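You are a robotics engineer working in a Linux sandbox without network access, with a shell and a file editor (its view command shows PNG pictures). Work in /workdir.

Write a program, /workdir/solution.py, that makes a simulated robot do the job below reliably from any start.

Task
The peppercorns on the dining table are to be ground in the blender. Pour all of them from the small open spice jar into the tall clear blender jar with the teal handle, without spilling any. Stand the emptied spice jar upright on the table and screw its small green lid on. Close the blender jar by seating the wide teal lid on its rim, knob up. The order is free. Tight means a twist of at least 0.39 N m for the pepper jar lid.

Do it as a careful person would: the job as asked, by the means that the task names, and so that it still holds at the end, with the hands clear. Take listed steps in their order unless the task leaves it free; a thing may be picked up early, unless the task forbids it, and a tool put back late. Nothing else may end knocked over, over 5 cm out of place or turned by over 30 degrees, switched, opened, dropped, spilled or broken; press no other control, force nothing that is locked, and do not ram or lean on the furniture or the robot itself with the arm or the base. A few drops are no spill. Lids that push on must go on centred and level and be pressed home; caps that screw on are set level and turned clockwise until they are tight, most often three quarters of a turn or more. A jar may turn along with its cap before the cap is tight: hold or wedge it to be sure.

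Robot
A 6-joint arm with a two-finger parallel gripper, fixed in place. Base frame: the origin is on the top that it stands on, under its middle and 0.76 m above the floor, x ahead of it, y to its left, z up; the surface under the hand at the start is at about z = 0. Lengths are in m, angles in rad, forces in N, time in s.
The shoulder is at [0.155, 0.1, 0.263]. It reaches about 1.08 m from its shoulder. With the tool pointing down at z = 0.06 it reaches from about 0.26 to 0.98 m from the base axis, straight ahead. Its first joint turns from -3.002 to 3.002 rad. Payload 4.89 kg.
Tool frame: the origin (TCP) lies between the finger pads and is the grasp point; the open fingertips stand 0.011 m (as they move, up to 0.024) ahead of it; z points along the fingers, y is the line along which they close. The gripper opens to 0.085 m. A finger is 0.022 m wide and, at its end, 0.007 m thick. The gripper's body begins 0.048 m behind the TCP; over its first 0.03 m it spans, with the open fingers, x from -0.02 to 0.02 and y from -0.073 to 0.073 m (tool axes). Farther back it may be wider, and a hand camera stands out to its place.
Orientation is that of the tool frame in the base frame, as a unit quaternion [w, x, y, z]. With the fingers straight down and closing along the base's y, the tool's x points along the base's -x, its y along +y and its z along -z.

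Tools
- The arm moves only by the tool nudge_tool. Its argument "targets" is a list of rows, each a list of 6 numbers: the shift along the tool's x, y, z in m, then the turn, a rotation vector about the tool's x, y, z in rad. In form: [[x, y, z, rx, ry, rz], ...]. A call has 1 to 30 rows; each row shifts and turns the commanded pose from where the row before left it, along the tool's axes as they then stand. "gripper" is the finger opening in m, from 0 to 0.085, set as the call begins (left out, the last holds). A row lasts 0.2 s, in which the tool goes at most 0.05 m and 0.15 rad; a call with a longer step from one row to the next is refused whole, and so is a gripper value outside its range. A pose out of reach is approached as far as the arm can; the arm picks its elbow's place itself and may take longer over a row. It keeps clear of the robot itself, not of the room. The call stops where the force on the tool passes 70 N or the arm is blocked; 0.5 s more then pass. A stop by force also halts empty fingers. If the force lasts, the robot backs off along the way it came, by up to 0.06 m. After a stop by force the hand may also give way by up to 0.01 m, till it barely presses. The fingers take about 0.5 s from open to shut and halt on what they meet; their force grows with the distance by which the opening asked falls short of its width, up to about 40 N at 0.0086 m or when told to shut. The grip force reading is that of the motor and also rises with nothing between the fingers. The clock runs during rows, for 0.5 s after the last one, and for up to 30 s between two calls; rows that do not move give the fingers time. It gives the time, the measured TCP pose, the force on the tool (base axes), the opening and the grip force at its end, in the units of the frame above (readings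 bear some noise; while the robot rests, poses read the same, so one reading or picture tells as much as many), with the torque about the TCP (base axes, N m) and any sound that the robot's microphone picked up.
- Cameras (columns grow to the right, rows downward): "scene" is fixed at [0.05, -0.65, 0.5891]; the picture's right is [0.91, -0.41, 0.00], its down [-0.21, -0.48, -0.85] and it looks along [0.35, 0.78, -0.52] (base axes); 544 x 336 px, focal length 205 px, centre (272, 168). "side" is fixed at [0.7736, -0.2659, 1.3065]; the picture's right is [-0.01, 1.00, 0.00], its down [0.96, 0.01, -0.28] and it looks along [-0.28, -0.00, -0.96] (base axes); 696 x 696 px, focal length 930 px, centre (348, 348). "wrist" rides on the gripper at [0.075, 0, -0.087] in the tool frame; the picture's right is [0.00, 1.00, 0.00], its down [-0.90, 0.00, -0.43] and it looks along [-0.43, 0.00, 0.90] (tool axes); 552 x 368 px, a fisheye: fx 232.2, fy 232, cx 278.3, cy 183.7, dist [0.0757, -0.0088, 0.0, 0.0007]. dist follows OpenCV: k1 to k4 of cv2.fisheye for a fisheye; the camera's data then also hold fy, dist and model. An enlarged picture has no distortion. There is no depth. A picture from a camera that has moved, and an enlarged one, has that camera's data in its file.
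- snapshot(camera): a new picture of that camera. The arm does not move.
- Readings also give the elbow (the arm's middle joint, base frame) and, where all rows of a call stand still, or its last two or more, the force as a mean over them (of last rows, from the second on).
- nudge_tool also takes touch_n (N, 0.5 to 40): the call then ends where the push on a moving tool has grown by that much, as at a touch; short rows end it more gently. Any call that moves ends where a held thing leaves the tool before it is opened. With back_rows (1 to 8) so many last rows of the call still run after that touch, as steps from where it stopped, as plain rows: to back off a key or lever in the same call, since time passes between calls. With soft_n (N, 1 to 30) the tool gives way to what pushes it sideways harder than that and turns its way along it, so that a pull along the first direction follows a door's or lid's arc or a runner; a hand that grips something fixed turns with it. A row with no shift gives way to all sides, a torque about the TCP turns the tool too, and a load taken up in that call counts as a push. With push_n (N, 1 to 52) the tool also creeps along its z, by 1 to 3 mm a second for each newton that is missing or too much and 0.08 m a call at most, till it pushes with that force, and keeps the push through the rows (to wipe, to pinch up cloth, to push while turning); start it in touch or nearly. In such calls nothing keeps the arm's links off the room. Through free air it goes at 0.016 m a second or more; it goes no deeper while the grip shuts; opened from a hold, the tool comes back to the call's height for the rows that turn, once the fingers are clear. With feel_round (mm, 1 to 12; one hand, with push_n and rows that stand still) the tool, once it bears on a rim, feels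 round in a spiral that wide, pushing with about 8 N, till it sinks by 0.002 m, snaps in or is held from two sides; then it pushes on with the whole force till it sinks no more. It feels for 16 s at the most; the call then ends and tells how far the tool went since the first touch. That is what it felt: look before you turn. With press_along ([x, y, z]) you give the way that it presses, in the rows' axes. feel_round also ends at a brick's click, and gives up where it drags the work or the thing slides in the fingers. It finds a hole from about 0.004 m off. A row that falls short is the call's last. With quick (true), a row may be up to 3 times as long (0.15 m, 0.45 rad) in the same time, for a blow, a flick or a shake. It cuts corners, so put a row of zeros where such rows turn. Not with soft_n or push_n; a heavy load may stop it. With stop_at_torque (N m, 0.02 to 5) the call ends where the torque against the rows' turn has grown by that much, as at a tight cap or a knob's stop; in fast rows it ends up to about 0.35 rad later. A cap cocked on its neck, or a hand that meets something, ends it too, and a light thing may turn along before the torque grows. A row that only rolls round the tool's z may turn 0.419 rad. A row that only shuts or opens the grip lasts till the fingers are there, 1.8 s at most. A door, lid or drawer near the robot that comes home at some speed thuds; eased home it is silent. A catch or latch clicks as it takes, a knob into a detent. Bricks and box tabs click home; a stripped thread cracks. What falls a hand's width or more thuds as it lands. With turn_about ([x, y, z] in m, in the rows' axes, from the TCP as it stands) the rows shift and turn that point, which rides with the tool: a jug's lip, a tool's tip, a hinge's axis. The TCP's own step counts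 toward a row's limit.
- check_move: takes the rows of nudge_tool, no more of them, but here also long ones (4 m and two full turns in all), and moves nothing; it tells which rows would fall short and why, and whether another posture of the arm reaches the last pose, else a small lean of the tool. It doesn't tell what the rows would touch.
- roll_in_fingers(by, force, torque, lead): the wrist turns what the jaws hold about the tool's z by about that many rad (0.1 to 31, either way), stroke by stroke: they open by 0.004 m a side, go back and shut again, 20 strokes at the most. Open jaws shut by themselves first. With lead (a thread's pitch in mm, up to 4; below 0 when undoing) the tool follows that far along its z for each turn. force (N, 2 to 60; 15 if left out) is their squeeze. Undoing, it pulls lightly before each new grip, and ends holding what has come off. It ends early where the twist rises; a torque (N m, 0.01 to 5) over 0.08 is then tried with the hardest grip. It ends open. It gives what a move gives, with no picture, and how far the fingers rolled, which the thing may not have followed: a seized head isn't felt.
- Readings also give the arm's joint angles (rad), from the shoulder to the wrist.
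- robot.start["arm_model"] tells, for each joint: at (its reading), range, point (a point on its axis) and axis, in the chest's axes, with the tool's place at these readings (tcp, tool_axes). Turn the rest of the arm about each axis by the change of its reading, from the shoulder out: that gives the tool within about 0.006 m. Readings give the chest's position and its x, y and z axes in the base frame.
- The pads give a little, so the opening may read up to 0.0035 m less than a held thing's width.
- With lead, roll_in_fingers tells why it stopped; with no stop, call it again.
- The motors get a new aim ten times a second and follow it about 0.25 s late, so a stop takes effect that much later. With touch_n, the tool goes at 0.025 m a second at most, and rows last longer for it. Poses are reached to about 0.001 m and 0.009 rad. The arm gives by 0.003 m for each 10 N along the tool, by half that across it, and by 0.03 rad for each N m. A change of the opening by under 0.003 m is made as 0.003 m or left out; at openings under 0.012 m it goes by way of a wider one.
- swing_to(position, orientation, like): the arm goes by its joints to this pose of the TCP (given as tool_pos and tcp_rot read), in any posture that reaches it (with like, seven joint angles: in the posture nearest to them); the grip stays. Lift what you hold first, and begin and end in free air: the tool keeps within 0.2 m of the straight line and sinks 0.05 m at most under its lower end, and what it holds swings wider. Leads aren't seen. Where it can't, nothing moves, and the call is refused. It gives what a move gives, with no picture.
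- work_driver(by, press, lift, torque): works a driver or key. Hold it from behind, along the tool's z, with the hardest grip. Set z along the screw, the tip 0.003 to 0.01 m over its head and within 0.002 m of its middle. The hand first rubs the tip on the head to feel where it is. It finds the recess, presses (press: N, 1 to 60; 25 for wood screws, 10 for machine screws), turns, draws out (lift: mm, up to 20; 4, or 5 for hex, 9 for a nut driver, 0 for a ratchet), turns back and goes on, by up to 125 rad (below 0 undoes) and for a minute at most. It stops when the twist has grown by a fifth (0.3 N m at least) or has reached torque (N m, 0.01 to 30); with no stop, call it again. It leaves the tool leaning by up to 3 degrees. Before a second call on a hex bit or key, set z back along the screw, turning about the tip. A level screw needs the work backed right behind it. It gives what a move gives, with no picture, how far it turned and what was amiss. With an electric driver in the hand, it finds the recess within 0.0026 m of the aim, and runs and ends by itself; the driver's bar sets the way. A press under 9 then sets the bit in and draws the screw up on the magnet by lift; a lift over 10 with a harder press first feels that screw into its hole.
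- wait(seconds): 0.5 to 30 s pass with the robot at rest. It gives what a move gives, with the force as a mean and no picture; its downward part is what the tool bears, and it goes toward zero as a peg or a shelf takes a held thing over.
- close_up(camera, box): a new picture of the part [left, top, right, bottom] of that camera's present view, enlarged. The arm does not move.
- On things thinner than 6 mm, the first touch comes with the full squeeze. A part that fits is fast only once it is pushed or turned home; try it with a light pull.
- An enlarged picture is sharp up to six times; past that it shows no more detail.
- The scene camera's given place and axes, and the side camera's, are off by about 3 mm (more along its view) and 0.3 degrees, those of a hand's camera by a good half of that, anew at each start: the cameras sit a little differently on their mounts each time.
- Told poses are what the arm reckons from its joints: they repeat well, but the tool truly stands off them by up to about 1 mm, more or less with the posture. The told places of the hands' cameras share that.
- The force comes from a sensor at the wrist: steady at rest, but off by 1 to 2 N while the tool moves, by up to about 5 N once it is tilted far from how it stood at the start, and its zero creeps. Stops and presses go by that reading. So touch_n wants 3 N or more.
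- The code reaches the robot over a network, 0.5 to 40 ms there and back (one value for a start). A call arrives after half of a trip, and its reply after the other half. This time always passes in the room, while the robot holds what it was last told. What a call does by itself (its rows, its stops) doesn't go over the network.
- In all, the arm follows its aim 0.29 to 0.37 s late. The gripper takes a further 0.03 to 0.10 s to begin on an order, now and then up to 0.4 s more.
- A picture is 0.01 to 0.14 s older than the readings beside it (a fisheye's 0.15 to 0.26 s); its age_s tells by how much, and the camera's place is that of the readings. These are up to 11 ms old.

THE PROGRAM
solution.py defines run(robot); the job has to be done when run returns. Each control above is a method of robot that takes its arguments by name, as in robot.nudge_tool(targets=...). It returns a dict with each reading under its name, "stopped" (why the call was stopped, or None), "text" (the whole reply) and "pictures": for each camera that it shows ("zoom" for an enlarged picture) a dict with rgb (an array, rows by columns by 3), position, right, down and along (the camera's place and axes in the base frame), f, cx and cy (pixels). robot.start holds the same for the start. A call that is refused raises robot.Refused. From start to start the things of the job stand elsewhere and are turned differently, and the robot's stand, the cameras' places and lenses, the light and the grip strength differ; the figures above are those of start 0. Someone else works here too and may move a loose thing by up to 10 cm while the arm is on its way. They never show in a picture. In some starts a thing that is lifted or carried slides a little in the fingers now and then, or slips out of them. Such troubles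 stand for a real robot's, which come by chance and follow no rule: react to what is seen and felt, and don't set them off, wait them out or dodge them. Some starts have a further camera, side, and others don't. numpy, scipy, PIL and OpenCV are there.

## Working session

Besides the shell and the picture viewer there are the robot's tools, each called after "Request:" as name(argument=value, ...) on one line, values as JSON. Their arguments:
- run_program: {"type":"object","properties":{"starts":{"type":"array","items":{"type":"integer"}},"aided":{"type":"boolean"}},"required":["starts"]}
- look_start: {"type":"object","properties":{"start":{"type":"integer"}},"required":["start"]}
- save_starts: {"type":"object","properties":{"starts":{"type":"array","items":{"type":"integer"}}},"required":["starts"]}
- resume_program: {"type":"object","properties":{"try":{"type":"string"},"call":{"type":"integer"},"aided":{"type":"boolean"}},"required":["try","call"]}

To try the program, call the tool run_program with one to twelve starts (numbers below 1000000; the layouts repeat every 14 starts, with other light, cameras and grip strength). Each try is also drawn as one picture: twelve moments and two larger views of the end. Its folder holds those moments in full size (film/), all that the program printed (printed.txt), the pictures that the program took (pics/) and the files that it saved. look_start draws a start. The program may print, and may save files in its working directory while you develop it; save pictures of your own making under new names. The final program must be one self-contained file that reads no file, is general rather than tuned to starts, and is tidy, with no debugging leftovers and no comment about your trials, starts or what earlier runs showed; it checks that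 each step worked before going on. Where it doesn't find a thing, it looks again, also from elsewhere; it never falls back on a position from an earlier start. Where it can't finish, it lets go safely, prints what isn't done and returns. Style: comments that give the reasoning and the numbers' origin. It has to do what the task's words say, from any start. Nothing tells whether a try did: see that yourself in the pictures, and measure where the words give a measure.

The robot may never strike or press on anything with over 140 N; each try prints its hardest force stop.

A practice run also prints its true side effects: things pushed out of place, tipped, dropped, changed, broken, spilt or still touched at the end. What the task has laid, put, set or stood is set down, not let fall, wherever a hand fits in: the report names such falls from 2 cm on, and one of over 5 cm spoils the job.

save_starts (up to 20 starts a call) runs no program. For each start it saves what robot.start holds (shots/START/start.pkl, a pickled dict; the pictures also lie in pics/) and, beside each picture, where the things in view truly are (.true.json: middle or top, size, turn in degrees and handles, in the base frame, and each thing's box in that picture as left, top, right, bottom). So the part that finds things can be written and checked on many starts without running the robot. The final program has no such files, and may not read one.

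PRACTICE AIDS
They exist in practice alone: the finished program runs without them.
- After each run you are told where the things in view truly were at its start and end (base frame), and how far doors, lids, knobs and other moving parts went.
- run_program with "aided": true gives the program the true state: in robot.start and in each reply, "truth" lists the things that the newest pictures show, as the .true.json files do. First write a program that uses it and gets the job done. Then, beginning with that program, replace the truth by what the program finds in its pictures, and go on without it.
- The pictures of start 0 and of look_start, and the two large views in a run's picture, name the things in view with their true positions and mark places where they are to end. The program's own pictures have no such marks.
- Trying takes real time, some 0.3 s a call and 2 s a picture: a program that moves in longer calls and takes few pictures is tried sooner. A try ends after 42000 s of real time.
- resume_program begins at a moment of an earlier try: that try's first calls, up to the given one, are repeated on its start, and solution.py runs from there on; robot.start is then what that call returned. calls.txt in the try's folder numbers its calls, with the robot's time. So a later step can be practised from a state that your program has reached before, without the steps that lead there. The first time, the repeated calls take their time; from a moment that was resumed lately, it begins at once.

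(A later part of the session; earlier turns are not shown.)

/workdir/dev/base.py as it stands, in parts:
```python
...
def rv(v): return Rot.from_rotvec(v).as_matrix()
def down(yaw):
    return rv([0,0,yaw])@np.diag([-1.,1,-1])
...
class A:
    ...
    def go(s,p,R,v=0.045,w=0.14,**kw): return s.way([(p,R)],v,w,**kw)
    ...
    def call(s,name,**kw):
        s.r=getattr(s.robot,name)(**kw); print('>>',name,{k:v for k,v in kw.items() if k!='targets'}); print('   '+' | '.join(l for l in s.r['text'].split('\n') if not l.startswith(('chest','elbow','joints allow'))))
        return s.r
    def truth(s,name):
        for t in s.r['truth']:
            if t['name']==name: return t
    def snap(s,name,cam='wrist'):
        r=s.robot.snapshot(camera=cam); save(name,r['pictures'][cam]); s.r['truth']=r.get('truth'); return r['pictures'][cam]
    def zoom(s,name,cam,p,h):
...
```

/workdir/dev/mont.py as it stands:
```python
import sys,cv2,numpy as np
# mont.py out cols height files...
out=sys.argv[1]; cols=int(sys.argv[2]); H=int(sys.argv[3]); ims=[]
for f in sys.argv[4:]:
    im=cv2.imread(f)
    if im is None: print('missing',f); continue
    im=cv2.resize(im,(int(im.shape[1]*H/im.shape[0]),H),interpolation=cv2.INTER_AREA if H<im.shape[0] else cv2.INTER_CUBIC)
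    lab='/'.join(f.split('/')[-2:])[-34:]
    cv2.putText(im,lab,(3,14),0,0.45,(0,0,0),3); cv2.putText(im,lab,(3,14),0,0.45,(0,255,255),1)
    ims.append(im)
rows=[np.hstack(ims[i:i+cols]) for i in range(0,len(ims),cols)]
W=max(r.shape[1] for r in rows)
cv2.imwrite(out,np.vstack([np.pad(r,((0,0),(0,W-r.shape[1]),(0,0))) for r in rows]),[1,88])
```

```bash
cd /workdir/runs/004_start2; cut -c1-260 printed.txt | head -48; python3 /workdir/dev/mont.py /workdir/tmp/a.jpg 4 280 pre.png held.png p_0.png p_0[0-9].png p_10.png injar.png inbl.png; python3 /workdir/dev/mont.py /workdir/tmp/b.jpg 3 330 ps_0[1-9].png
```

```text
t=1.8 aim [ 0.42 -0.25  0.45] err mm [-0.3  0.5 -0.5] rot [-0.003  0.005  0.001] F [0.2, -0.3, 0.0] T [0.04, 0.01, 0.01] w 0.0852 q [-0.915, -0.176, 0.0, 1.721, 1.545, 1.576, -0.316] None
{'name': 'pepper jar', 'centre': [0.431, -0.342, 0.049], 'size': [0.068, 0.068, 0.098], 'yaw': 171.0, 'tilt': 0, 'foot_top_z': [0.0, 0.098]}
{'name': 'blender jar', 'centre': [0.358, 0.029, 0.095], 'size': [0.187, 0.129, 0.19], 'yaw': 64.0, 'tilt': 0, 'foot_top_z': [0.0, 0.19], 'handles': [[0.395, 0.103, 0.115]]}
{'name': 'dining table', 'top': [0.339, -0.297, 0.0], 'size': [1.1, 0.26], 'yaw': 135.0}
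{'name': 'blender lid', 'centre': [0.217, -0.285, 0.022], 'size': [0.144, 0.144, 0.043], 'yaw': 68.0, 'tilt': 0, 'foot_top_z': [0.0, 0.043]}
{'name': 'blender jar rim', 'top': [0.347, 0.006, 0.19], 'size': [0.14, 0.14], 'yaw': 64.0}
t=4.3 aim [ 0.4542 -0.4105  0.298 ] err mm [ 0.3 -0.4 -0.3] rot [ 0.004 -0.004 -0.001] F [0.0, 0.5, -1.1] T [0.07, 0.01, 0.05] w 0.0852 q [-1.1, 0.827, 0.0, 0.86, 0.644, 1.442, 0.068] None
t=5.9 aim [ 0.4542 -0.4105  0.098 ] err mm [ 0.8 -0.1 -0.2] rot [ 0.001 -0.003  0.003] F [0.3, 0.3, -0.4] T [0.0, -0.01, 0.08] w 0.0852 q [-1.098, 1.0, 0.0, 1.066, 1.025, 1.443, 0.07] None
t=7.7 aim [ 0.432  -0.3448  0.058 ] err mm [-0.3 -0.1  0.1] rot [-0.001  0.    -0.006] F [0.3, 0.0, -0.5] T [0.05, 0.0, 0.08] w 0.0852 q [-1.086, 0.916, 0.0, 1.365, 1.243, 1.429, 0.086] None
>> nudge_tool {'gripper': 0.0}
   clock: 9.3 | tool_pos: [0.4317, -0.345, 0.059] | tcp_rot: [-0.405, 0.507, 0.702, 0.292] | wrist_force: [0.2, 0.1, -0.2] | mean force: [0.25, 0.02, -0.23] | ft_torque: [0.03, -0.02, 0.05] | gripper_width: 0.0675 | grasp_force: 33.7 | joint angles: [-1.086, 0
{'name': 'pepper jar', 'centre': [0.43, -0.341, 0.049], 'size': [0.068, 0.068, 0.098], 'yaw': 171.0, 'tilt': 0, 'foot_top_z': [0.0, 0.098]}
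t=10.6 aim [ 0.432  -0.3448  0.088 ] err mm [-0.2  0.1 -0.5] rot [-0.002 -0.     0.004] F [0.1, -0.2, -1.9] T [0.14, 0.01, 0.01] w 0.0675 q [-1.082, 0.873, 0.0, 1.36, 1.192, 1.435, 0.082] None
>> wait {'seconds': 0.5}
   clock: 11.6 | tool_pos: [0.4319, -0.3447, 0.0873] | tcp_rot: [-0.406, 0.504, 0.705, 0.29] | wrist_force: [-0.1, -0.2, -1.9] | mean force: [0.03, -0.19, -1.91] | ft_torque: [0.14, 0.0, 0.0] | gripper_width: 0.0675 | grasp_force: 33.7 | joint angles: [-1.082,
t=13.8 aim [ 0.432  -0.3448  0.308 ] err mm [0.2 0.2 0.5] rot [-0.003  0.003  0.003] F [-0.1, 0.6, -1.7] T [0.06, -0.02, 0.02] w 0.0675 q [-1.082, 0.639, 0.0, 1.159, 0.756, 1.435, 0.082] None
{'name': 'pepper jar', 'centre': [0.431, -0.341, 0.299], 'size': [0.068, 0.068, 0.098], 'yaw': 171.0, 'tilt': 0, 'foot_top_z': [0.25, 0.348]}
t=16.0 aim [0.3497 0.0046 0.305 ] err mm [0.9 0.4 0.8] rot [ 0.004 -0.004 -0.006] F [-0.1, -0.5, -1.3] T [0.01, 0.04, -0.04] w 0.0675 q [-0.473, 0.147, 0.0, 1.871, 0.972, 1.559, 0.0] None
rho 1.0 tilt 52.97460632736911 lip [0.347  0.006  0.3075]
t=19.6 aim [ 0.3111 -0.0263  0.305 ] err mm [ 0.8 -0.2  0.5] rot [0.002 0.004 0.006] F [0.1, 0.5, -2.2] T [0.0, 0.15, 0.08] w 0.0675 q [-0.565, 0.209, 0.0, 1.904, 0.862, 1.66, 0.972] None
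rho 1.2 tilt 63.86230421554941 lip [0.347  0.006  0.2982]
t=20.8 aim [ 0.3103 -0.025   0.305 ] err mm [-0.  -1.1 -0.7] rot [-0.004 -0.006 -0.   ] F [0.3, 0.4, -2.1] T [0.01, 0.14, 0.09] w 0.0675 q [-0.569, 0.225, 0.0, 1.904, 0.85, 1.658, 1.175] None
rho 1.4 tilt 74.77700525671781 lip [0.347  0.006  0.2891]
t=22.1 aim [ 0.3111 -0.0225  0.305 ] err mm [-0.2  0.6  0.1] rot [ 0.005  0.002 -0.002] F [-0.2, 0.4, -2.2] T [0.0, 0.12, 0.07] w 0.0675 q [-0.56, 0.255, 0.0, 1.895, 0.819, 1.649, 1.377] None
rho 1.5999999999999999 tilt 85.685196707381 lip [0.347  0.006  0.2805]
t=23.3 aim [ 0.3133 -0.0192  0.305 ] err mm [ 0.4 -0.7  0.3] rot [ 0.001  0.002 -0.006] F [0.2, 0.3, -2.0] T [-0.01, 0.12, 0.1] w 0.0675 q [-0.555, 0.283, 0.0, 1.885, 0.796, 1.641, 1.588] None
rho 1.7999999999999998 tilt 96.54647585917817 lip [0.347  0.006  0.2729]
t=24.6 aim [ 0.317  -0.0151  0.305 ] err mm [ 0.5  0.5 -0.6] rot [-0.006  0.004  0.005] F [0.2, 0.2, -2.4] T [0.03, 0.16, 0.08] w 0.0675 q [-0.536, 0.312, 0.0, 1.871, 0.773, 1.634, 1.796] None
rho 1.9999999999999998 tilt 107.3073719636941 lip [0.347  0.006  0.2664]
t=25.8 aim [ 0.322  -0.0106  0.305 ] err mm [-0.6 -0.3  0.2] rot [-0.    -0.005 -0.001] F [0.2, 0.3, -2.7] T [0.05, 0.19, 0.09] w 0.0675 q [-0.529, 0.339, 0.0, 1.859, 0.75, 1.618, 1.993] None
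rho 2.1999999999999997 tilt 117.88970258556397 lip [0.347  0.006  0.2613]
t=27.1 aim [ 0.3281 -0.0058  0.305 ] err mm [0.1 0.8 0.2] rot [0.006 0.001 0.001] F [-0.1, 1.3, -2.4] T [0.01, 0.17, 0.19] w 0.0675 q [-0.51, 0.375, 0.0, 1.836, 0.719, 1.602, 2.194] None
rho 2.3999999999999995 tilt 128.166645921654 lip [0.347  0.006  0.2578]
t=28.3 aim [ 0.335  -0.0013  0.305 ] err mm [-0.6 -0.8  0.5] rot [-0.001  0.003 -0.004] F [-0.2, 0.5, -2.6] T [0.05, 0.22, 0.1] w 0.0675 q [-0.501, 0.407, 0.0, 1.817, 0.693, 1.588, 2.402] None
rho 2.5999999999999996 tilt 137.90953734641187 lip [0.347  0.006  0.2559]
t=29.5 aim [0.3424 0.0024 0.305 ] err mm [-0.1  0.3 -0.2] rot [ 0.001 -0.002 -0.002] F [0.0, 0.2, -2.6] T [0.05, 0.23, 0.08] w 0.0675 q [-0.482, 0.443, 0.0, 1.792, 0.667, 1.574, 2.599] None
rho 2.8 tilt 144.6852184203873 lip [0.347  0.006  0.2553]
t=30.8 aim [0.348  0.0043 0.305 ] err mm [ 0.9  0.4 -0.2] rot [-0.005 -0.004  0.008] F [-0.2, 0.3, -2.7] T [0.05, 0.24, 0.1] w 0.0675 q [-0.468, 0.454, 0.0, 1.772, 0.661, 1.567, 2.803] None
rho 2.9999999999999996 tilt 149.02129355471715 lip [0.347  0.006  0.2553]
t=32.0 aim [0.3517 0.004  0.305 ] err mm [-0.4 -0.2  0.3] rot [ 0.004  0.003 -0.003] F [0.1, 0.1, -2.6] T [0.05, 0.23, 0.08] w 0.0675 q [-0.473, 0.463, 0.0, 1.765, 0.653, 1.562, 2.998] None
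t=37.2 aim [0.3497 0.0046 0.305 ] err mm [-0.3 -0.5 -0.2] rot [ 0.002 -0.001  0.002] F [-0.2, 0.3, -1.4] T [-0.05, 0.07, 0.03] w 0.0675 q [-0.471, 0.148, 0.0, 1.874, 0.976, 1.567, 0.002] None
t=40.3 aim [ 0.432  -0.3448  0.308 ] err mm [1.2 1.4 0.4] rot [-0.003  0.002 -0.   ] F [-0.3, 0.3, -1.0] T [0.03, -0.03, 0.02] w 0.0675 q [-1.082, 0.637, 0.0, 1.162, 0.759, 1.429, 0.084] None
t=42.9 aim [ 0.432  -0.3448  0.07  ] err mm [-0.8  0.3  0.3] rot [ 0.001 -0.003 -0.002] F [0.2, 0.5, -1.2] T [0.05, 0.01, 0.06] w 0.0675 q [-1.086, 0.899, 0.0, 1.365, 1.222, 1.431, 0.077] None
{'name': 'pepper jar', 'centre': [0.43, -0.341, 0.061], 'size': [0.068, 0.068, 0.098], 'yaw': 171.0, 'tilt': 0, 'foot_top_z': [0.011, 0.11]}
t=44.7 aim [ 0.432  -0.3448  0.048 ] err mm [ 0.2 -0.7 10.8] rot [ 0.001 -0.003 -0.002] F [0.1, 0.4, 0.6] T [-0.03, 0.0, 0.06] w 0.0675 q [-1.086, 0.918, 0.0, 1.36, 1.237, 1.431, 0.079] stopped in row 6: the force on the tool changed by as much as was asked; t
>> nudge_tool {'gripper': 0.085}
   clock: 46.3 | tool_pos: [0.4322, -0.3455, 0.0587] | tcp_rot: [-0.405, 0.505, 0.704, 0.293] | wrist_force: [-0.1, 0.8, -0.5] | mean force: [-0.1, 0.58, -0.34] | ft_torque: [0.0, -0.02, 0.05] | gripper_width: 0.0852 | grasp_force: 0.0 | joint angles: [-1.086,
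t=47.7 aim [ 0.4542 -0.4105  0.098 ] err mm [-0.7 -0.6 -0.2] rot [ 0.     0.002 -0.   ] F [-0.1, 0.7, -0.8] T [0.04, 0.0, 0.03] w 0.0852 q [-1.1, 1.002, 0.0, 1.066, 1.023, 1.445, 0.075] None
```

View /workdir/tmp/a.jpg

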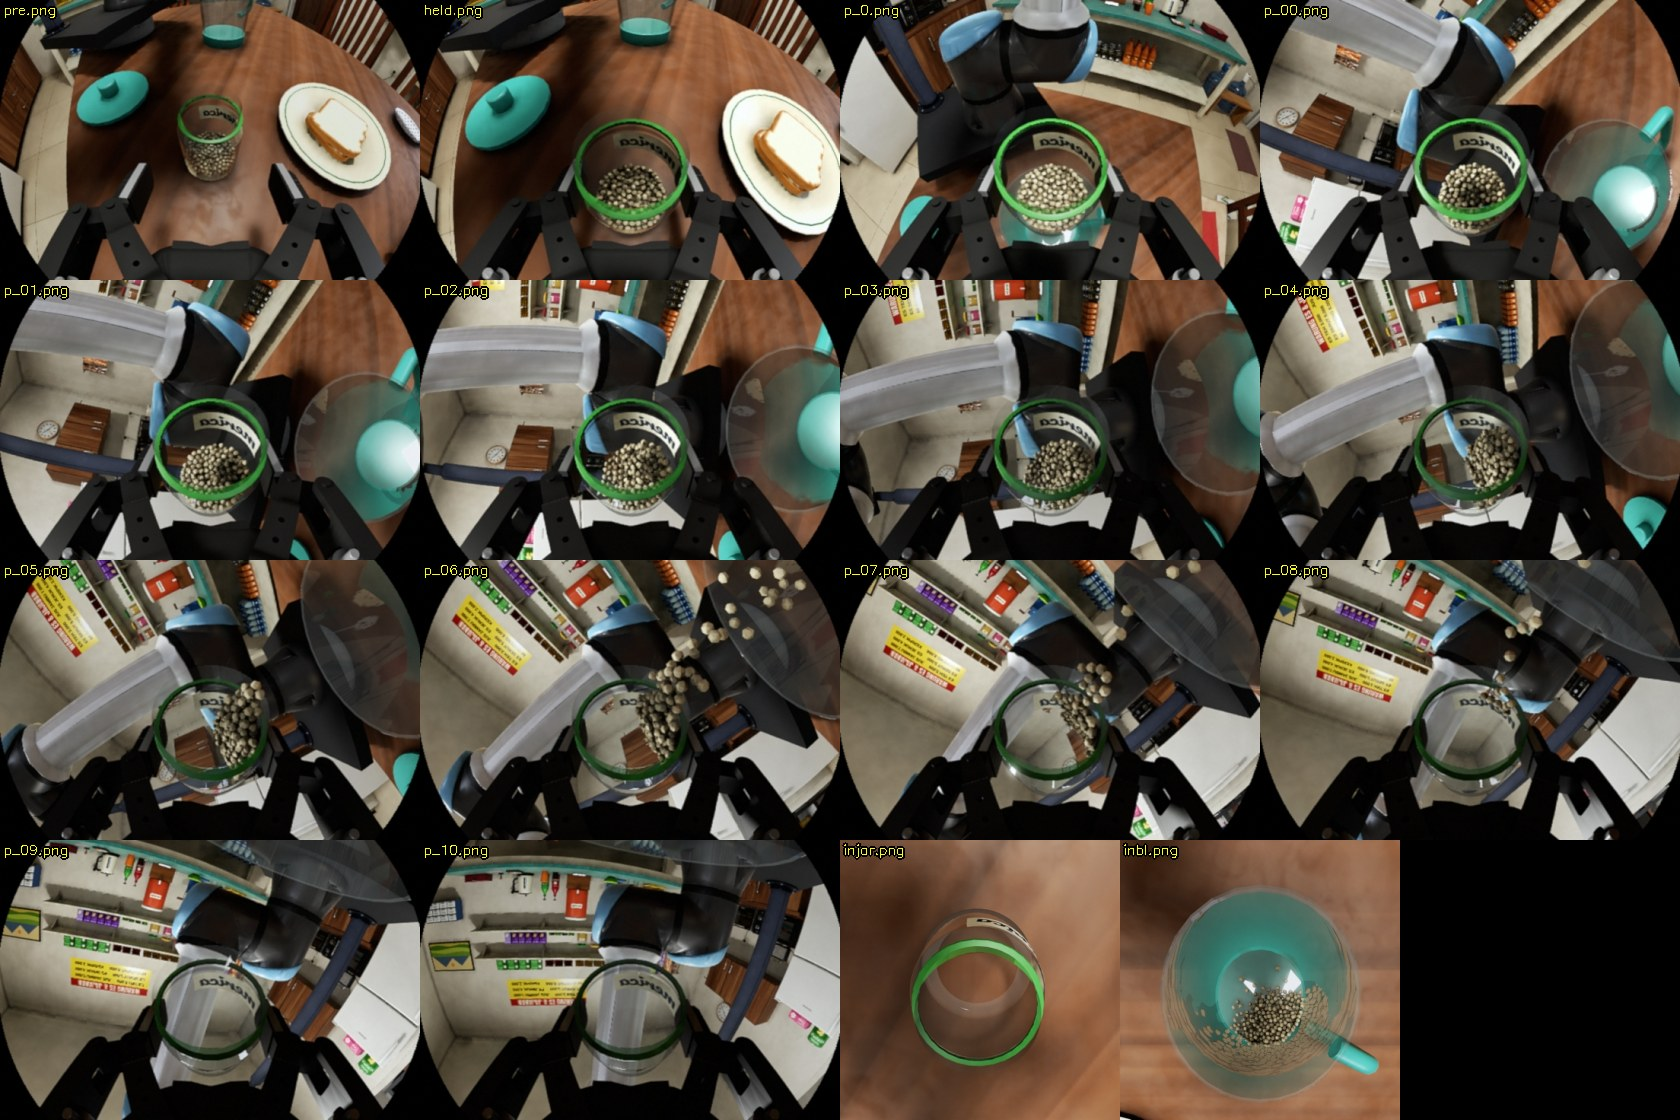

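View /workdir/tmp/b.jpg

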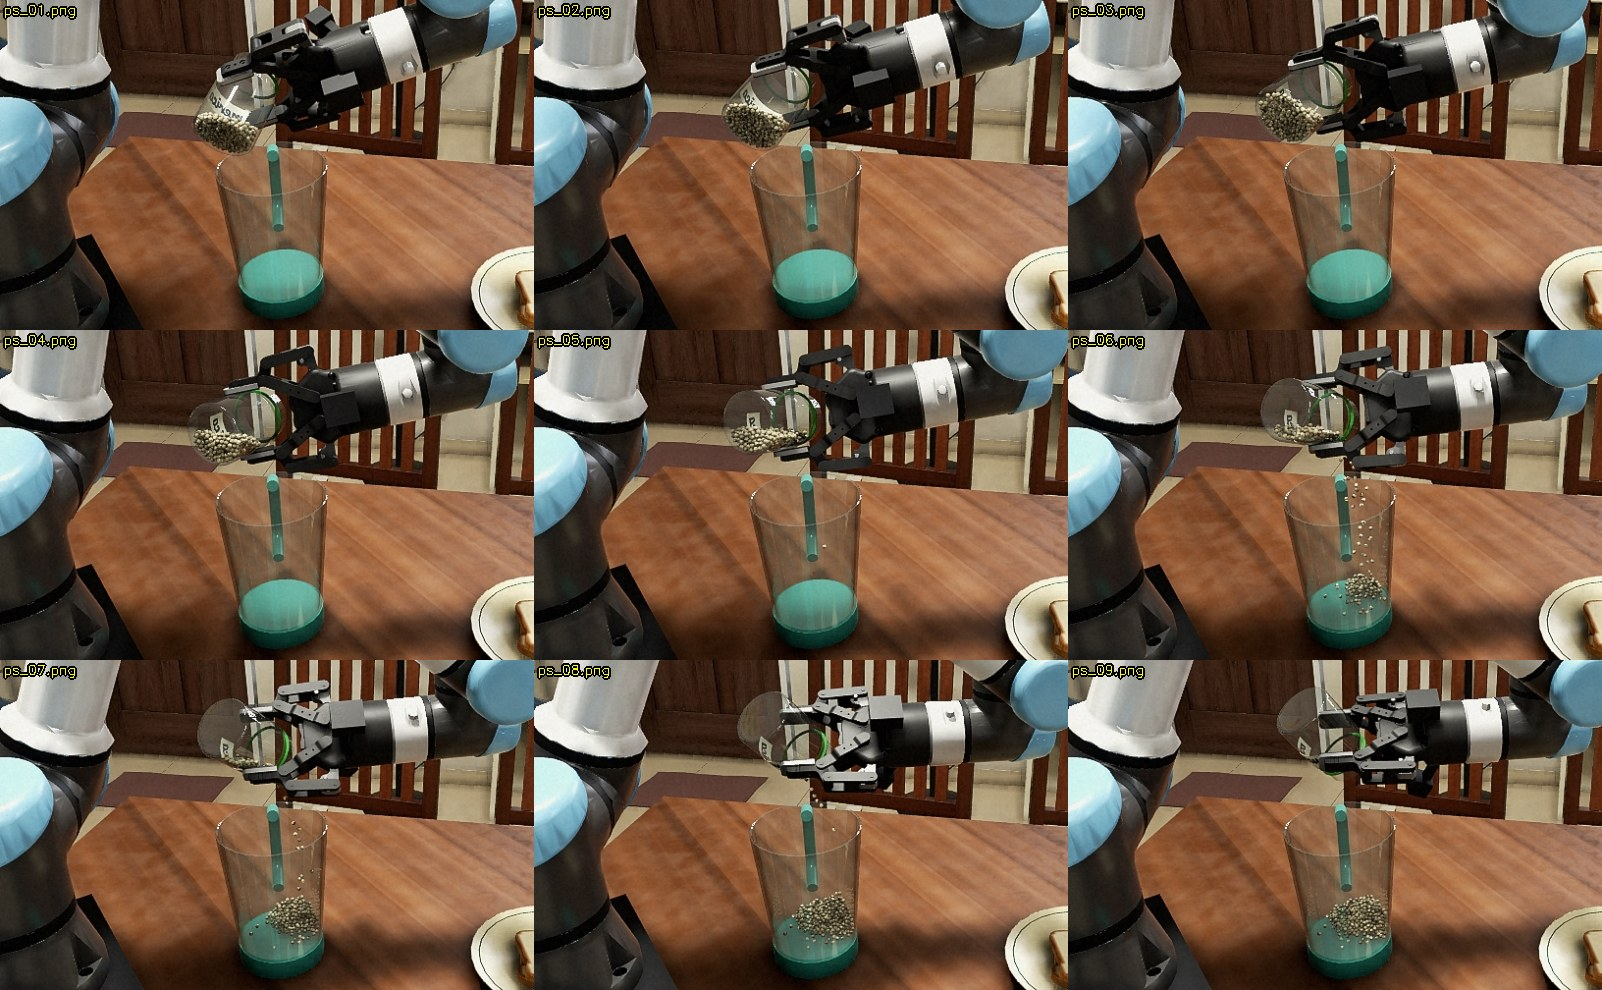

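```bash
cd /workdir && cat > dev/e3.py <<'EOF'
def fix(a,p,R,n=2):
    for i in range(n):
        if np.linalg.norm(a.p-p)>0.0004 or np.linalg.norm(Rot.from_matrix(a.R@R.T).as_rotvec())>0.004: a.go(p,R)
def run(robot):
    a=A(robot); a.pics=robot.start['pictures']
    bl=np.array(a.truth('blender jar rim')['top']); jar=np.array(a.truth('pepper jar')['centre']); lid=np.array(a.truth('blender lid')['centre'])
    R=down(-0.8)
    a.go([0.33,-0.2,0.25],R); a.go([0.33,-0.2,0.04],R)
    for w in (0.085,0.075,0.062,0.045,0.033):
        a.call('nudge_tool',targets=[[0]*6]*2,gripper=w)
        a.go([0.33,-0.2,0.0],R,v=0.002,touch_n=3); print('TIP',w,a.p,a.r['wrist_force']); a.go([0.33,-0.2,0.028],R)
    a.go([0.33,-0.2,0.22],R,gripper=0.085)
    a.go([0.48,-0.48,0.22],R); a.snap('s'); cap=np.array(a.truth('pepper jar lid')['centre']); print(a.truth('pepper jar lid'))
    g=np.array([cap[0],cap[1],0.021])
    a.go(g+[0,0,0.05],R); fix(a,g+[0,0,0.05],R); a.go(g,R,v=0.01); fix(a,g,R)
    a.call('nudge_tool',targets=[[0]*6]*4,gripper=0.0); a.snap('capheld'); print(a.truth('pepper jar lid'))
    a.go(g+[0,0,0.13],R); a.snap('capup'); print(a.truth('pepper jar lid'))
    R=down(1.6)
    t=np.array([jar[0],jar[1],0.098+0.021+0.01])
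    a.go(t+[0,0,0.02],R); a.go(t,R); fix(a,t,R); a.snap('over'); print(a.truth('pepper jar lid')); a.zoom('overz','scene',jar+[0,0,0.04],0.08)
    a.go(t-[0,0,0.03],R,v=0.002,touch_n=4); a.snap('touch'); print(a.truth('pepper jar lid'),a.truth('pepper jar'))
    a.zoom('touchz','scene',jar+[0,0,0.04],0.08)
    a.call('nudge_tool',targets=[[0]*6]*5,push_n=20)
    for i in range(14):
        a.call('nudge_tool',targets=[[0,0,0,0,0,0.1]]*4,push_n=40,stop_at_torque=0.6)
        st=a.r['stopped']; a.snap('turn%d'%i); print(a.truth('pepper jar lid'),a.truth('pepper jar'))
        if st: break
    a.zoom('endz','scene',jar+[0,0,0.04],0.08)
    a.call('wait',seconds=0.5)
    a.call('nudge_tool',targets=[[0]*6]*3,gripper=0.085)
    a.go(a.p+[0,0,0.15],a.R); a.snap('done'); print(a.truth('pepper jar lid'),a.truth('pepper jar'))
    # blender lid
    R=down(-0.6)
    g=np.array([lid[0],lid[1],0.049])
    a.go(g+[0,0,0.2],R,gripper=0.06); a.go(g,R,v=0.03); fix(a,g,R)
    a.call('nudge_tool',targets=[[0]*6]*4,gripper=0.0)
    a.go(g+[0,0,0.22],R); a.snap('lidup'); print(a.truth('blender lid'))
    a.go([0.25,-0.4,0.45],R); a.zoom('lidz','scene',a.p-[0,0,0.03],0.1)
    a.go([0.25,-0.4,0.45],R@rv([0.8,0,0]));a.zoom('lidz2','scene',a.p-[0,0,0.03],0.1)
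    a.go([0.25,-0.4,0.45],R@rv([0,0.9,0]));a.zoom('lidz3','scene',a.p-[0,0,0.03],0.1)
    t=np.array([bl[0],bl[1],0.19+0.049+0.02]); a.go(t+[0,0,0.03],R); a.go(t,R); fix(a,t,R); a.zoom('lidover','scene',bl,0.12)
    a.go(t-[0,0,0.05],R,v=0.002,touch_n=4); a.snap('lidtouch'); print(a.truth('blender lid'),a.truth('blender jar'))
    for f in (8,20,40):
        a.call('nudge_tool',targets=[[0]*6]*6,push_n=f);  a.snap('lidtouch'); print(a.truth('blender lid'),a.truth('blender jar'))
    a.call('nudge_tool',targets=[[0]*6]*3,gripper=0.06)
    a.go(a.p+[0,0,0.12],a.R); a.snap('liddone'); print(a.truth('blender lid')); a.zoom('liddonez','scene',bl,0.12)
EOF
cat dev/base.py dev/e3.py > solution.py
```

```text
(no output)
```

Request:
run_program(starts=[2], aided=true)

```text
start 2: the program ran to its end; ended at 125 s after 108 calls; force stops 0; side effects: none; picture: runs/005_start2/film.png
truly, at the start (base frame, m): pepper jar middle [0.431, -0.342, 0.049], turned 171.0 degrees; blender jar middle [0.358, 0.029, 0.095], turned 64.0 degrees; dining table top [0.339, -0.297, 0.0], turned 135.0 degrees; blender lid middle [0.217, -0.285, 0.022], turned 68.0 degrees; blender jar rim top [0.347, 0.006, 0.19], turned 64.0 degrees
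truly, at the end (base frame, m): pepper jar middle [0.435, -0.347, 0.049], turned 13.0 degrees; blender jar middle [0.358, 0.029, 0.095], turned 64.0 degrees; dining table top [0.339, -0.297, 0.0], turned 135.0 degrees; blender lid middle [0.217, -0.285, 0.022], turned 68.0 degrees; blender jar rim top [0.347, 0.006, 0.19], turned 64.0 degrees; pepper jar lid middle [0.435, -0.347, 0.095], turned -44.0 degrees
 0.022], 'size': [0.144, 0.144, 0.043], 'yaw': 68.0, 'tilt': 0, 'foot_top_z': [0.0, 0.043]} {'name': 'blender jar', 'centre': [0.358, 0.029, 0.095], 'size': [0.187, 0.129, 0.19], 'yaw': 64.0, 'tilt': 0, 'foot_top_z': [0.0, 0.19], 'handles': [[0.395, 0.103, 0.115]]}
>> nudge_tool {'push_n': 20}
   clock: 121.3 | tool_pos: [0.1661, -0.3242, 0.1715] | tcp_rot: [0.147, -0.613, 0.774, -0.052] | wrist_force: [-0.4, -0.2, -0.3] | mean force: [-0.5, -0.32, -0.02] | ft_torque: [0.06, -0.08, 0.03] | gripper_width: 0.0 | grasp_force: 28.1 | joint angles: [-1.862, -0.155, 0.0, 2.461, 2.121, 1.318, 3.06] | out of reach, approached as far as the arm can: row 2 (row 2: joint 6 at its end (1 is at the shoulder); short by 0.0 m and 0.0 rad)
{'name': 'blender lid', 'centre': [0.217, -0.285, 0.022], 'size': [0.144, 0.144, 0.043], 'yaw': 68.0, 'tilt': 0, 'foot_top_z': [0.0, 0.043]} {'name': 'blender jar', 'centre': [0.358, 0.029, 0.095], 'size': [0.187, 0.129, 0.19], 'yaw': 64.0, 'tilt': 0, 'foot_top_z': [0.0, 0.19], 'handles': [[0.395, 0.103, 0.115]]}
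>> nudge_tool {'push_n': 40}
   clock: 122.3 | tool_pos: [0.1665, -0.3229, 0.165] | tcp_rot: [0.147, -0.613, 0.774, -0.052] | wrist_force: [-0.3, -0.5, 0.5] | mean force: [-0.32, -0.41, 0.2] | ft_torque: [0.11, -0.03, 0.06] | gripper_width: 0.0 | grasp_force: 27.5 | joint angles: [-1.861, -0.143, 0.0, 2.473, 2.145, 1.318, 3.06] | out of reach, approached as far as the arm can: row 2 (row 2: joint 6 at its end (1 is at the shoulder); short by 0.0 m and 0.0 rad)
{'name': 'blender lid', 'centre': [0.217, -0.285, 0.022], 'size': [0.144, 0.144, 0.043], 'yaw': 68.0, 'tilt': 0, 'foot_top_z': [0.0, 0.043]} {'name': 'blender jar', 'centre': [0.358, 0.029, 0.095], 'size': [0.187, 0.129, 0.19], 'yaw': 64.0, 'tilt': 0, 'foot_top_z': [0.0, 0.19], 'handles': [[0.395, 0.103, 0.115]]}
>> nudge_tool {'gripper': 0.06}
   clock: 124.1 | tool_pos: [0.1665, -0.3229, 0.165] | tcp_rot: [0.147, -0.613, 0.774, -0.052] | wrist_force: [-0.3, -0.2, 0.4] | mean force: [-0.49, -0.36, 0.44] | ft_torque: [0.07, -0.03, 0.04] | gripper_width: 0.0603 | grasp_force: 0.1 | joint angles: [-1.861, -0.143, 0.0, 2.473, 2.145, 1.318, 3.06]
t=125.4 aim [ 0.1665 -0.3229  0.285 ] err mm [0.1 0.6 0.3] rot [-0.001  0.002 -0.001] F [-0.2, -0.1, -0.5] T [0.07, -0.07, 0.01] w 0.0603 q [-1.861, -0.354, 0.0, 2.257, 1.719, 1.319, 3.06] None
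{'name': 'blender lid', 'centre': [0.217, -0.285, 0.022], 'size': [0.144, 0.144, 0.043], 'yaw': 68.0, 'tilt': 0, 'foot_top_z': [0.0, 0.043]}
```

```bash
cd /workdir/runs/005_start2; cat > /workdir/dev/short.sh <<'EOF'
#!/bin/bash
sed -E "s/'size': \[[^]]*\], //g; s/'name': //g; s/, 'handles': \[\[[^]]*\]\]//g; s/tcp_rot: \[[^]]*\] \| //; s/wrist_force/F/; s/ft_torque/T/; s/gripper_width/w/; s/grasp_force/gf/; s/joint angles: \[[^]]*, ([-0-9.]*)\]/q7 \1/; s/'foot_top_z'/z/g; s/'centre'://g; s/ q \[[^]]*\]//" "$@"
EOF
chmod +x /workdir/dev/short.sh; /workdir/dev/short.sh printed.txt | grep -v "^t=.*\[ 0.33  *-0.2 " | cut -c1-330 | head -85; python3 /workdir/dev/mont.py /workdir/tmp/a.jpg 3 330 capheld.png capup.png over.png overz.png touchz.png endz.png
```

```text
>> nudge_tool {'gripper': 0.085}
   clock: 4.8 | tool_pos: [0.3309, -0.2002, 0.0402] | F: [0.1, 0.1, 0.2] | mean force: [0.25, 0.03, 0.16] | T: [-0.01, 0.01, 0.02] | w: 0.0852 | gf: 0.0 | q7 -0.244
TIP 0.085 [ 0.3312 -0.2009  0.0108] [0.1, -0.2, 1.3]
>> nudge_tool {'gripper': 0.075}
   clock: 10.8 | tool_pos: [0.3295, -0.1997, 0.0275] | F: [0.3, -0.5, -0.6] | mean force: [0.0, -0.56, -0.64] | T: [0.08, 0.04, 0.0] | w: 0.0753 | gf: 0.0 | q7 -0.251
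TIP 0.075 [ 0.3301 -0.1997  0.0146] [-0.3, 0.4, 2.9]
>> nudge_tool {'gripper': 0.062}
   clock: 15.1 | tool_pos: [0.33, -0.1997, 0.0279] | F: [0.2, 0.3, -0.3] | mean force: [0.15, 0.23, -0.42] | T: [-0.03, 0.02, 0.0] | w: 0.0621 | gf: 0.1 | q7 -0.239
TIP 0.062 [ 0.33   -0.2002  0.0182] [0.5, 0.2, 1.0]
>> nudge_tool {'gripper': 0.045}
   clock: 19.0 | tool_pos: [0.3299, -0.1999, 0.0278] | F: [0.1, -0.4, 0.0] | mean force: [0.12, -0.28, 0.04] | T: [0.06, 0.01, 0.0] | w: 0.0453 | gf: 0.1 | q7 -0.251
TIP 0.045 [ 0.3298 -0.1998  0.0217] [-0.3, -0.3, 0.3]
>> nudge_tool {'gripper': 0.033}
   clock: 22.6 | tool_pos: [0.3297, -0.1997, 0.0277] | F: [0.0, -0.3, -0.6] | mean force: [0.11, -0.14, -0.42] | T: [0.03, 0.0, -0.01] | w: 0.0333 | gf: 0.1 | q7 -0.243
TIP 0.033 [ 0.3305 -0.2003  0.0231] [0.2, -0.1, 0.0]
t=28.5 aim [ 0.48 -0.48  0.22] err mm [ 0.5 -0.5 -1.5] rot [0.005 0.007 0.005] F [-0.5, 0.3, -0.1] T [-0.05, -0.07, 0.0] w 0.0852 None
{'pepper jar lid',  [0.516, -0.474, 0.008], 'yaw': 135.0, 'tilt': 0, z: [0.0, 0.015]}
t=29.9 aim [ 0.516 -0.474  0.071] err mm [ 0.5 -0.5 -0.2] rot [-0.001 -0.002 -0.006] F [0.5, -0.7, 0.0] T [0.09, 0.08, 0.02] w 0.0852 None
t=30.7 aim [ 0.516 -0.474  0.071] err mm [-0.7  0.1 -0.2] rot [-0.001 -0.002  0.005] F [0.2, -0.6, 0.0] T [0.09, 0.02, 0.01] w 0.0852 None
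t=31.5 aim [ 0.516 -0.474  0.071] err mm [0.9 0.1 0.1] rot [-0.001 -0.002 -0.006] F [0.0, -0.4, -0.3] T [0.05, 0.0, 0.01] w 0.0852 None
t=33.3 aim [ 0.516 -0.474  0.021] err mm [-0.3  0.4  1.3] rot [ 0.002 -0.001  0.003] F [-0.3, 0.0, 1.0] T [-0.01, -0.04, 0.01] w 0.0852 None
t=34.1 aim [ 0.516 -0.474  0.021] err mm [-0.9 -0.6 -0.9] rot [ 0.002 -0.001  0.003] F [-0.4, 0.4, 0.4] T [-0.05, -0.05, 0.01] w 0.0852 None
t=34.9 aim [ 0.516 -0.474  0.021] err mm [0.5 0.2 0.2] rot [-0.007  0.005 -0.006] F [-0.2, 0.0, 0.1] T [-0.01, -0.03, 0.0] w 0.0852 None
>> nudge_tool {'gripper': 0.0}
   clock: 36.7 | tool_pos: [0.5164, -0.4738, 0.0216] | F: [0.1, -0.3, 0.2] | mean force: [-0.03, -0.19, 0.39] | T: [0.06, 0.02, 0.0] | w: 0.0621 | gf: 33.6 | q7 -0.202
{'pepper jar lid',  [0.516, -0.474, 0.008], 'yaw': 135.0, 'tilt': 0, z: [0.0, 0.015]}
t=38.1 aim [ 0.516 -0.474  0.151] err mm [ 0.1 -0.6 -0.4] rot [ 0.002 -0.001 -0.001] F [0.4, -0.2, -0.7] T [0.04, 0.04, 0.0] w 0.0621 None
{'pepper jar lid',  [0.516, -0.474, 0.137], 'yaw': 135.0, 'tilt': 1, z: [0.129, 0.144]}
t=42.4 aim [ 0.431 -0.342  0.149] err mm [ 0.1  0.2 -0.1] rot [-0.001  0.001  0.005] F [0.4, -0.5, -0.3] T [0.07, 0.05, 0.0] w 0.0621 None
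t=43.1 aim [ 0.431 -0.342  0.129] err mm [0.2 0.2 0.4] rot [-0.001  0.004  0.002] F [0.4, 0.2, 0.0] T [-0.02, 0.06, 0.02] w 0.0621 None
t=43.9 aim [ 0.431 -0.342  0.129] err mm [-0.6 -0.4  0.4] rot [ 0.006 -0.003 -0.008] F [0.5, 0.1, 0.0] T [-0.01, 0.07, 0.02] w 0.0621 None
t=44.7 aim [ 0.431 -0.342  0.129] err mm [ 0.   0.3 -1. ] rot [-0.001  0.004  0.002] F [0.2, 0.1, -0.2] T [-0.01, 0.02, 0.02] w 0.0621 None
{'pepper jar lid',  [0.431, -0.343, 0.114], 'yaw': -87.0, 'tilt': 1, z: [0.106, 0.122]}
t=46.8 aim [ 0.431 -0.342  0.099] err mm [ 0.8 -0.1 20.9] rot [-0.001  0.001  0.002] F [-0.4, 0.0, 0.7] T [0.0, -0.05, 0.03] w 0.0621 stopped in row 7: the force on the tool changed by as much as was asked; the commanded pose now lies on the row's line, as far along as the tool got
{'pepper jar lid',  [0.432, -0.343, 0.106], 'yaw': -87.0, 'tilt': 1, z: [0.098, 0.114]} {'pepper jar',  [0.431, -0.342, 0.049], 'yaw': 171.0, 'tilt': 0, z: [0.0, 0.098]}
>> nudge_tool {'push_n': 20}
   clock: 48.4 | tool_pos: [0.4316, -0.3429, 0.1188] | F: [-0.8, 1.5, 18.4] | mean force: [-0.99, 1.88, 16.47] | T: [0.21, 0.39, 0.0] | w: 0.0621 | gf: 34.5 | q7 -2.613
>> nudge_tool {'push_n': 40, 'stop_at_torque': 0.6}
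   clock: 49.8 | tool_pos: [0.433, -0.344, 0.1068] | F: [0.4, 1.8, 19.6] | T: [-0.11, -0.27, 0.05] | w: 0.0624 | gf: 33.8 | q7 -2.22
{'pepper jar lid',  [0.433, -0.345, 0.098], 'yaw': -111.0, 'tilt': 3, z: [0.088, 0.108]} {'pepper jar',  [0.431, -0.343, 0.05], 'yaw': 154.0, 'tilt': 3, z: [-0.001, 0.102]}
>> nudge_tool {'push_n': 40, 'stop_at_torque': 0.6}
   clock: 51.2 | tool_pos: [0.4337, -0.3428, 0.1042] | F: [2.4, 7.1, 34.7] | T: [-0.01, 0.18, 0.06] | w: 0.0615 | gf: 33.3 | q7 -1.812
{'pepper jar lid',  [0.434, -0.343, 0.097], 'yaw': -133.0, 'tilt': 1, z: [0.089, 0.105]} {'pepper jar',  [0.434, -0.343, 0.049], 'yaw': 144.0, 'tilt': 1, z: [0.0, 0.099]}
>> nudge_tool {'push_n': 40, 'stop_at_torque': 0.6}
   clock: 52.6 | tool_pos: [0.4345, -0.343, 0.1023] | F: [1.2, 6.5, 39.3] | T: [0.22, 0.12, 0.09] | w: 0.0615 | gf: 33.1 | q7 -1.415
{'pepper jar lid',  [0.435, -0.343, 0.097], 'yaw': -156.0, 'tilt': 0, z: [0.089, 0.104]} {'pepper jar',  [0.435, -0.343, 0.049], 'yaw': 141.0, 'tilt': 0, z: [0.0, 0.098]}
>> nudge_tool {'push_n': 40, 'stop_at_torque': 0.6}
   clock: 54.0 | tool_pos: [0.4346, -0.3432, 0.1009] | F: [4.5, 5.6, 36.3] | T: [0.14, -0.01, 0.07] | w: 0.0615 | gf: 33.3 | q7 -1.021
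{'pepper jar lid',  [0.435, -0.343, 0.096], 'yaw': -179.0, 'tilt': 0, z: [0.089, 0.104]} {'pepper jar',  [0.435, -0.343, 0.049], 'yaw': 141.0, 'tilt': 0, z: [0.0, 0.098]}
>> nudge_tool {'push_n': 40, 'stop_at_torque': 0.6}
   clock: 55.5 | tool_pos: [0.4345, -0.3435, 0.0992] | F: [1.9, 7.9, 39.1] | T: [0.17, -0.02, 0.08] | w: 0.0615 | gf: 33.6 | q7 -0.618
{'pepper jar lid',  [0.435, -0.344, 0.096], 'yaw': 158.0, 'tilt': 0, z: [0.089, 0.104]} {'pepper jar',  [0.435, -0.344, 0.049], 'yaw': 141.0, 'tilt': 0, z: [0.0, 0.098]}
>> nudge_tool {'push_n': 40, 'stop_at_torque': 0.6}
   clock: 56.9 | tool_pos: [0.4345, -0.3437, 0.0982] | F: [2.4, 8.0, 37.3] | T: [-0.03, -0.06, 0.09] | w: 0.0615 | gf: 32.7 | q7 -0.216
{'pepper jar lid',  [0.435, -0.344, 0.096], 'yaw': 135.0, 'tilt': 0, z: [0.088, 0.103]} {'pepper jar',  [0.435, -0.344, 0.049], 'yaw': 141.0, 'tilt': 0, z: [0.0, 0.098]}
>> nudge_tool {'push_n': 40, 'stop_at_torque': 0.6}
   clock: 58.4 | tool_pos: [0.4344, -0.3437, 0.0965] | F: [2.9, 4.3, 38.5] | T: [-0.07, 0.01, 0.09] | w: 0.0615 | gf: 33.7 | q7 0.187
{'pepper jar lid',  [0.434, -0.344, 0.096], 'yaw': 112.0, 'tilt': 0, z: [0.088, 0.103]} {'pepper jar',  [0.435, -0.344, 0.049], 'yaw': 141.0, 'tilt': 0, z: [0.0, 0.098]}
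>> nudge_tool {'push_n': 40, 'stop_at_torque': 0.6}
   clock: 59.8 | tool_pos: [0.4342, -0.344, 0.095] | F: [1.9, 3.8, 38.5] | T: [0.07, 0.12, 0.09] | w: 0.0615 | gf: 33.0 | q7 0.581
{'pepper jar lid',  [0.434, -0.344, 0.095], 'yaw': 89.0, 'tilt': 0, z: [0.088, 0.103]} {'pepper jar',  [0.434, -0.344, 0.049], 'yaw': 141.0, 'tilt': 0, z: [0.0, 0.098]}
>> nudge_tool {'push_n': 40, 'stop_at_torque': 0.6}
   clock: 61.3 | tool_pos: [0.4327, -0.3462, 0.0932] | F: [-3.5, -2.7, 39.3] | T: [0.23, 0.47, 0.41] | w: 0.0615 | gf: 33.4 | q7 0.974
{'pepper jar lid',  [0.433, -0.346, 0.095], 'yaw': 67.0, 'tilt': 0, z: [0.088, 0.103]} {'pepper jar',  [0.433, -0.346, 0.049], 'yaw': 123.0, 'tilt': 0, z: [0.0, 0.098]}
>> nudge_tool {'push_n': 40, 'stop_at_torque': 0.6}
   clock: 62.8 | tool_pos: [0.4322, -0.3453, 0.0924] | F: [-3.8, -2.1, 39.7] | T: [0.42, 0.48, 0.32] | w: 0.0615 | gf: 33.6 | q7 1.377
{'pepper jar lid',  [0.433, -0.345, 0.095], 'yaw': 44.0, 'tilt': 0, z: [0.088, 0.103]} {'pepper jar',  [0.433, -0.345, 0.049], 'yaw': 101.0, 'tilt': 0, z: [0.0, 0.098]}
>> nudge_tool {'push_n': 40, 'stop_at_torque': 0.6}
   clock: 64.2 | tool_pos: [0.4323, -0.3447, 0.0918] | F: [-3.2, 0.6, 40.7] | T: [0.53, 0.32, 0.36] | w: 0.0621 | gf: 33.4 | q7 1.772
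{'pepper jar lid',  [0.434, -0.345, 0.095], 'yaw': 21.0, 'tilt': 0, z: [0.088, 0.103]} {'pepper jar',  [0.434, -0.345, 0.049], 'yaw': 78.0, 'tilt': 0, z: [0.0, 0.098]}
>> nudge_tool {'push_n': 40, 'stop_at_torque': 0.6}
   clock: 65.6 | tool_pos: [0.4341, -0.3456, 0.0906] | F: [0.3, 1.3, 38.6] | T: [0.01, -0.07, 0.4] | w: 0.0624 | gf: 33.3 | q7 2.171
{'pepper jar lid',  [0.435, -0.346, 0.095], 'yaw': -1.0, 'tilt': 0, z: [0.088, 0.103]} {'pepper jar',  [0.435, -0.346, 0.049], 'yaw': 56.0, 'tilt': 0, z: [0.0, 0.098]}
>> nudge_tool {'push_n': 40, 'stop_at_torque': 0.6}
   clock: 67.0 | tool_pos: [0.4344, -0.3459, 0.0895] | F: [0.4, 0.0, 38.6] | T: [-0.2, 0.12, 0.37] | w: 0.0633 | gf: 34.1 | q7 2.573
{'pepper jar lid',  [0.435, -0.347, 0.095], 'yaw': -23.0, 'tilt': 0, z: [0.088, 0.103]} {'pepper jar',  [0.435, -0.347, 0.049], 'yaw': 34.0, 'tilt': 0, z: [0.0, 0.098]}
>> nudge_tool {'push_n': 40, 'stop_at_torque': 0.6}
   clock: 68.4 | tool_pos: [0.4335, -0.3453, 0.0869] | F: [1.5, -0.2, 36.2] | T: [0.02, 0.03, 0.38] | w: 0.0645 | gf: 34.0 | q7 2.969
{'pepper jar lid',  [0.435, -0.347, 0.095], 'yaw': -44.0, 'tilt': 0, z: [0.088, 0.103]} {'pepper jar',  [0.435, -0.347, 0.049], 'yaw': 14.0, 'tilt': 0, z: [0.0, 0.098]}
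>> wait {'seconds': 0.5}
   clock: 69.5 | tool_pos: [0.4335, -0.3453, 0.0869] | F: [1.4, -0.2, 35.7] | mean force: [1.41, -0.04, 35.89] | T: [0.09, -0.06, 0.19] | w: 0.0645 | gf: 33.5 | q7 2.974
>> nudge_tool {'gripper': 0.085}
   clock: 71.8 | tool_pos: [0.4336, -0.3453, 0.0868] | F: [0.2, 0.4, 0.1] | mean force: [0.25, 0.34, 0.05] | T: [-0.05, 0.02, 0.02] | w: 0.0852 | gf: 0.0 | q7 2.974
t=73.2 aim [ 0.4336 -0.3453  0.2368] err mm [ -0.6   1.8 -13.5] rot [ 0.008  0.012 -0.01 ] F [0.0, -0.4, -0.1] T [0.07, 0.0, 0.0] w 0.0852 None
{'pepper jar lid',  [0.435, -0.347, 0.095], 'yaw': -44.0, 'tilt': 0, z: [0.088, 0.103]} {'pepper jar',  [0.435, -0.347, 0.049], 'yaw': 13.0, 'tilt': 0, z: [0.0, 0.098]}
```

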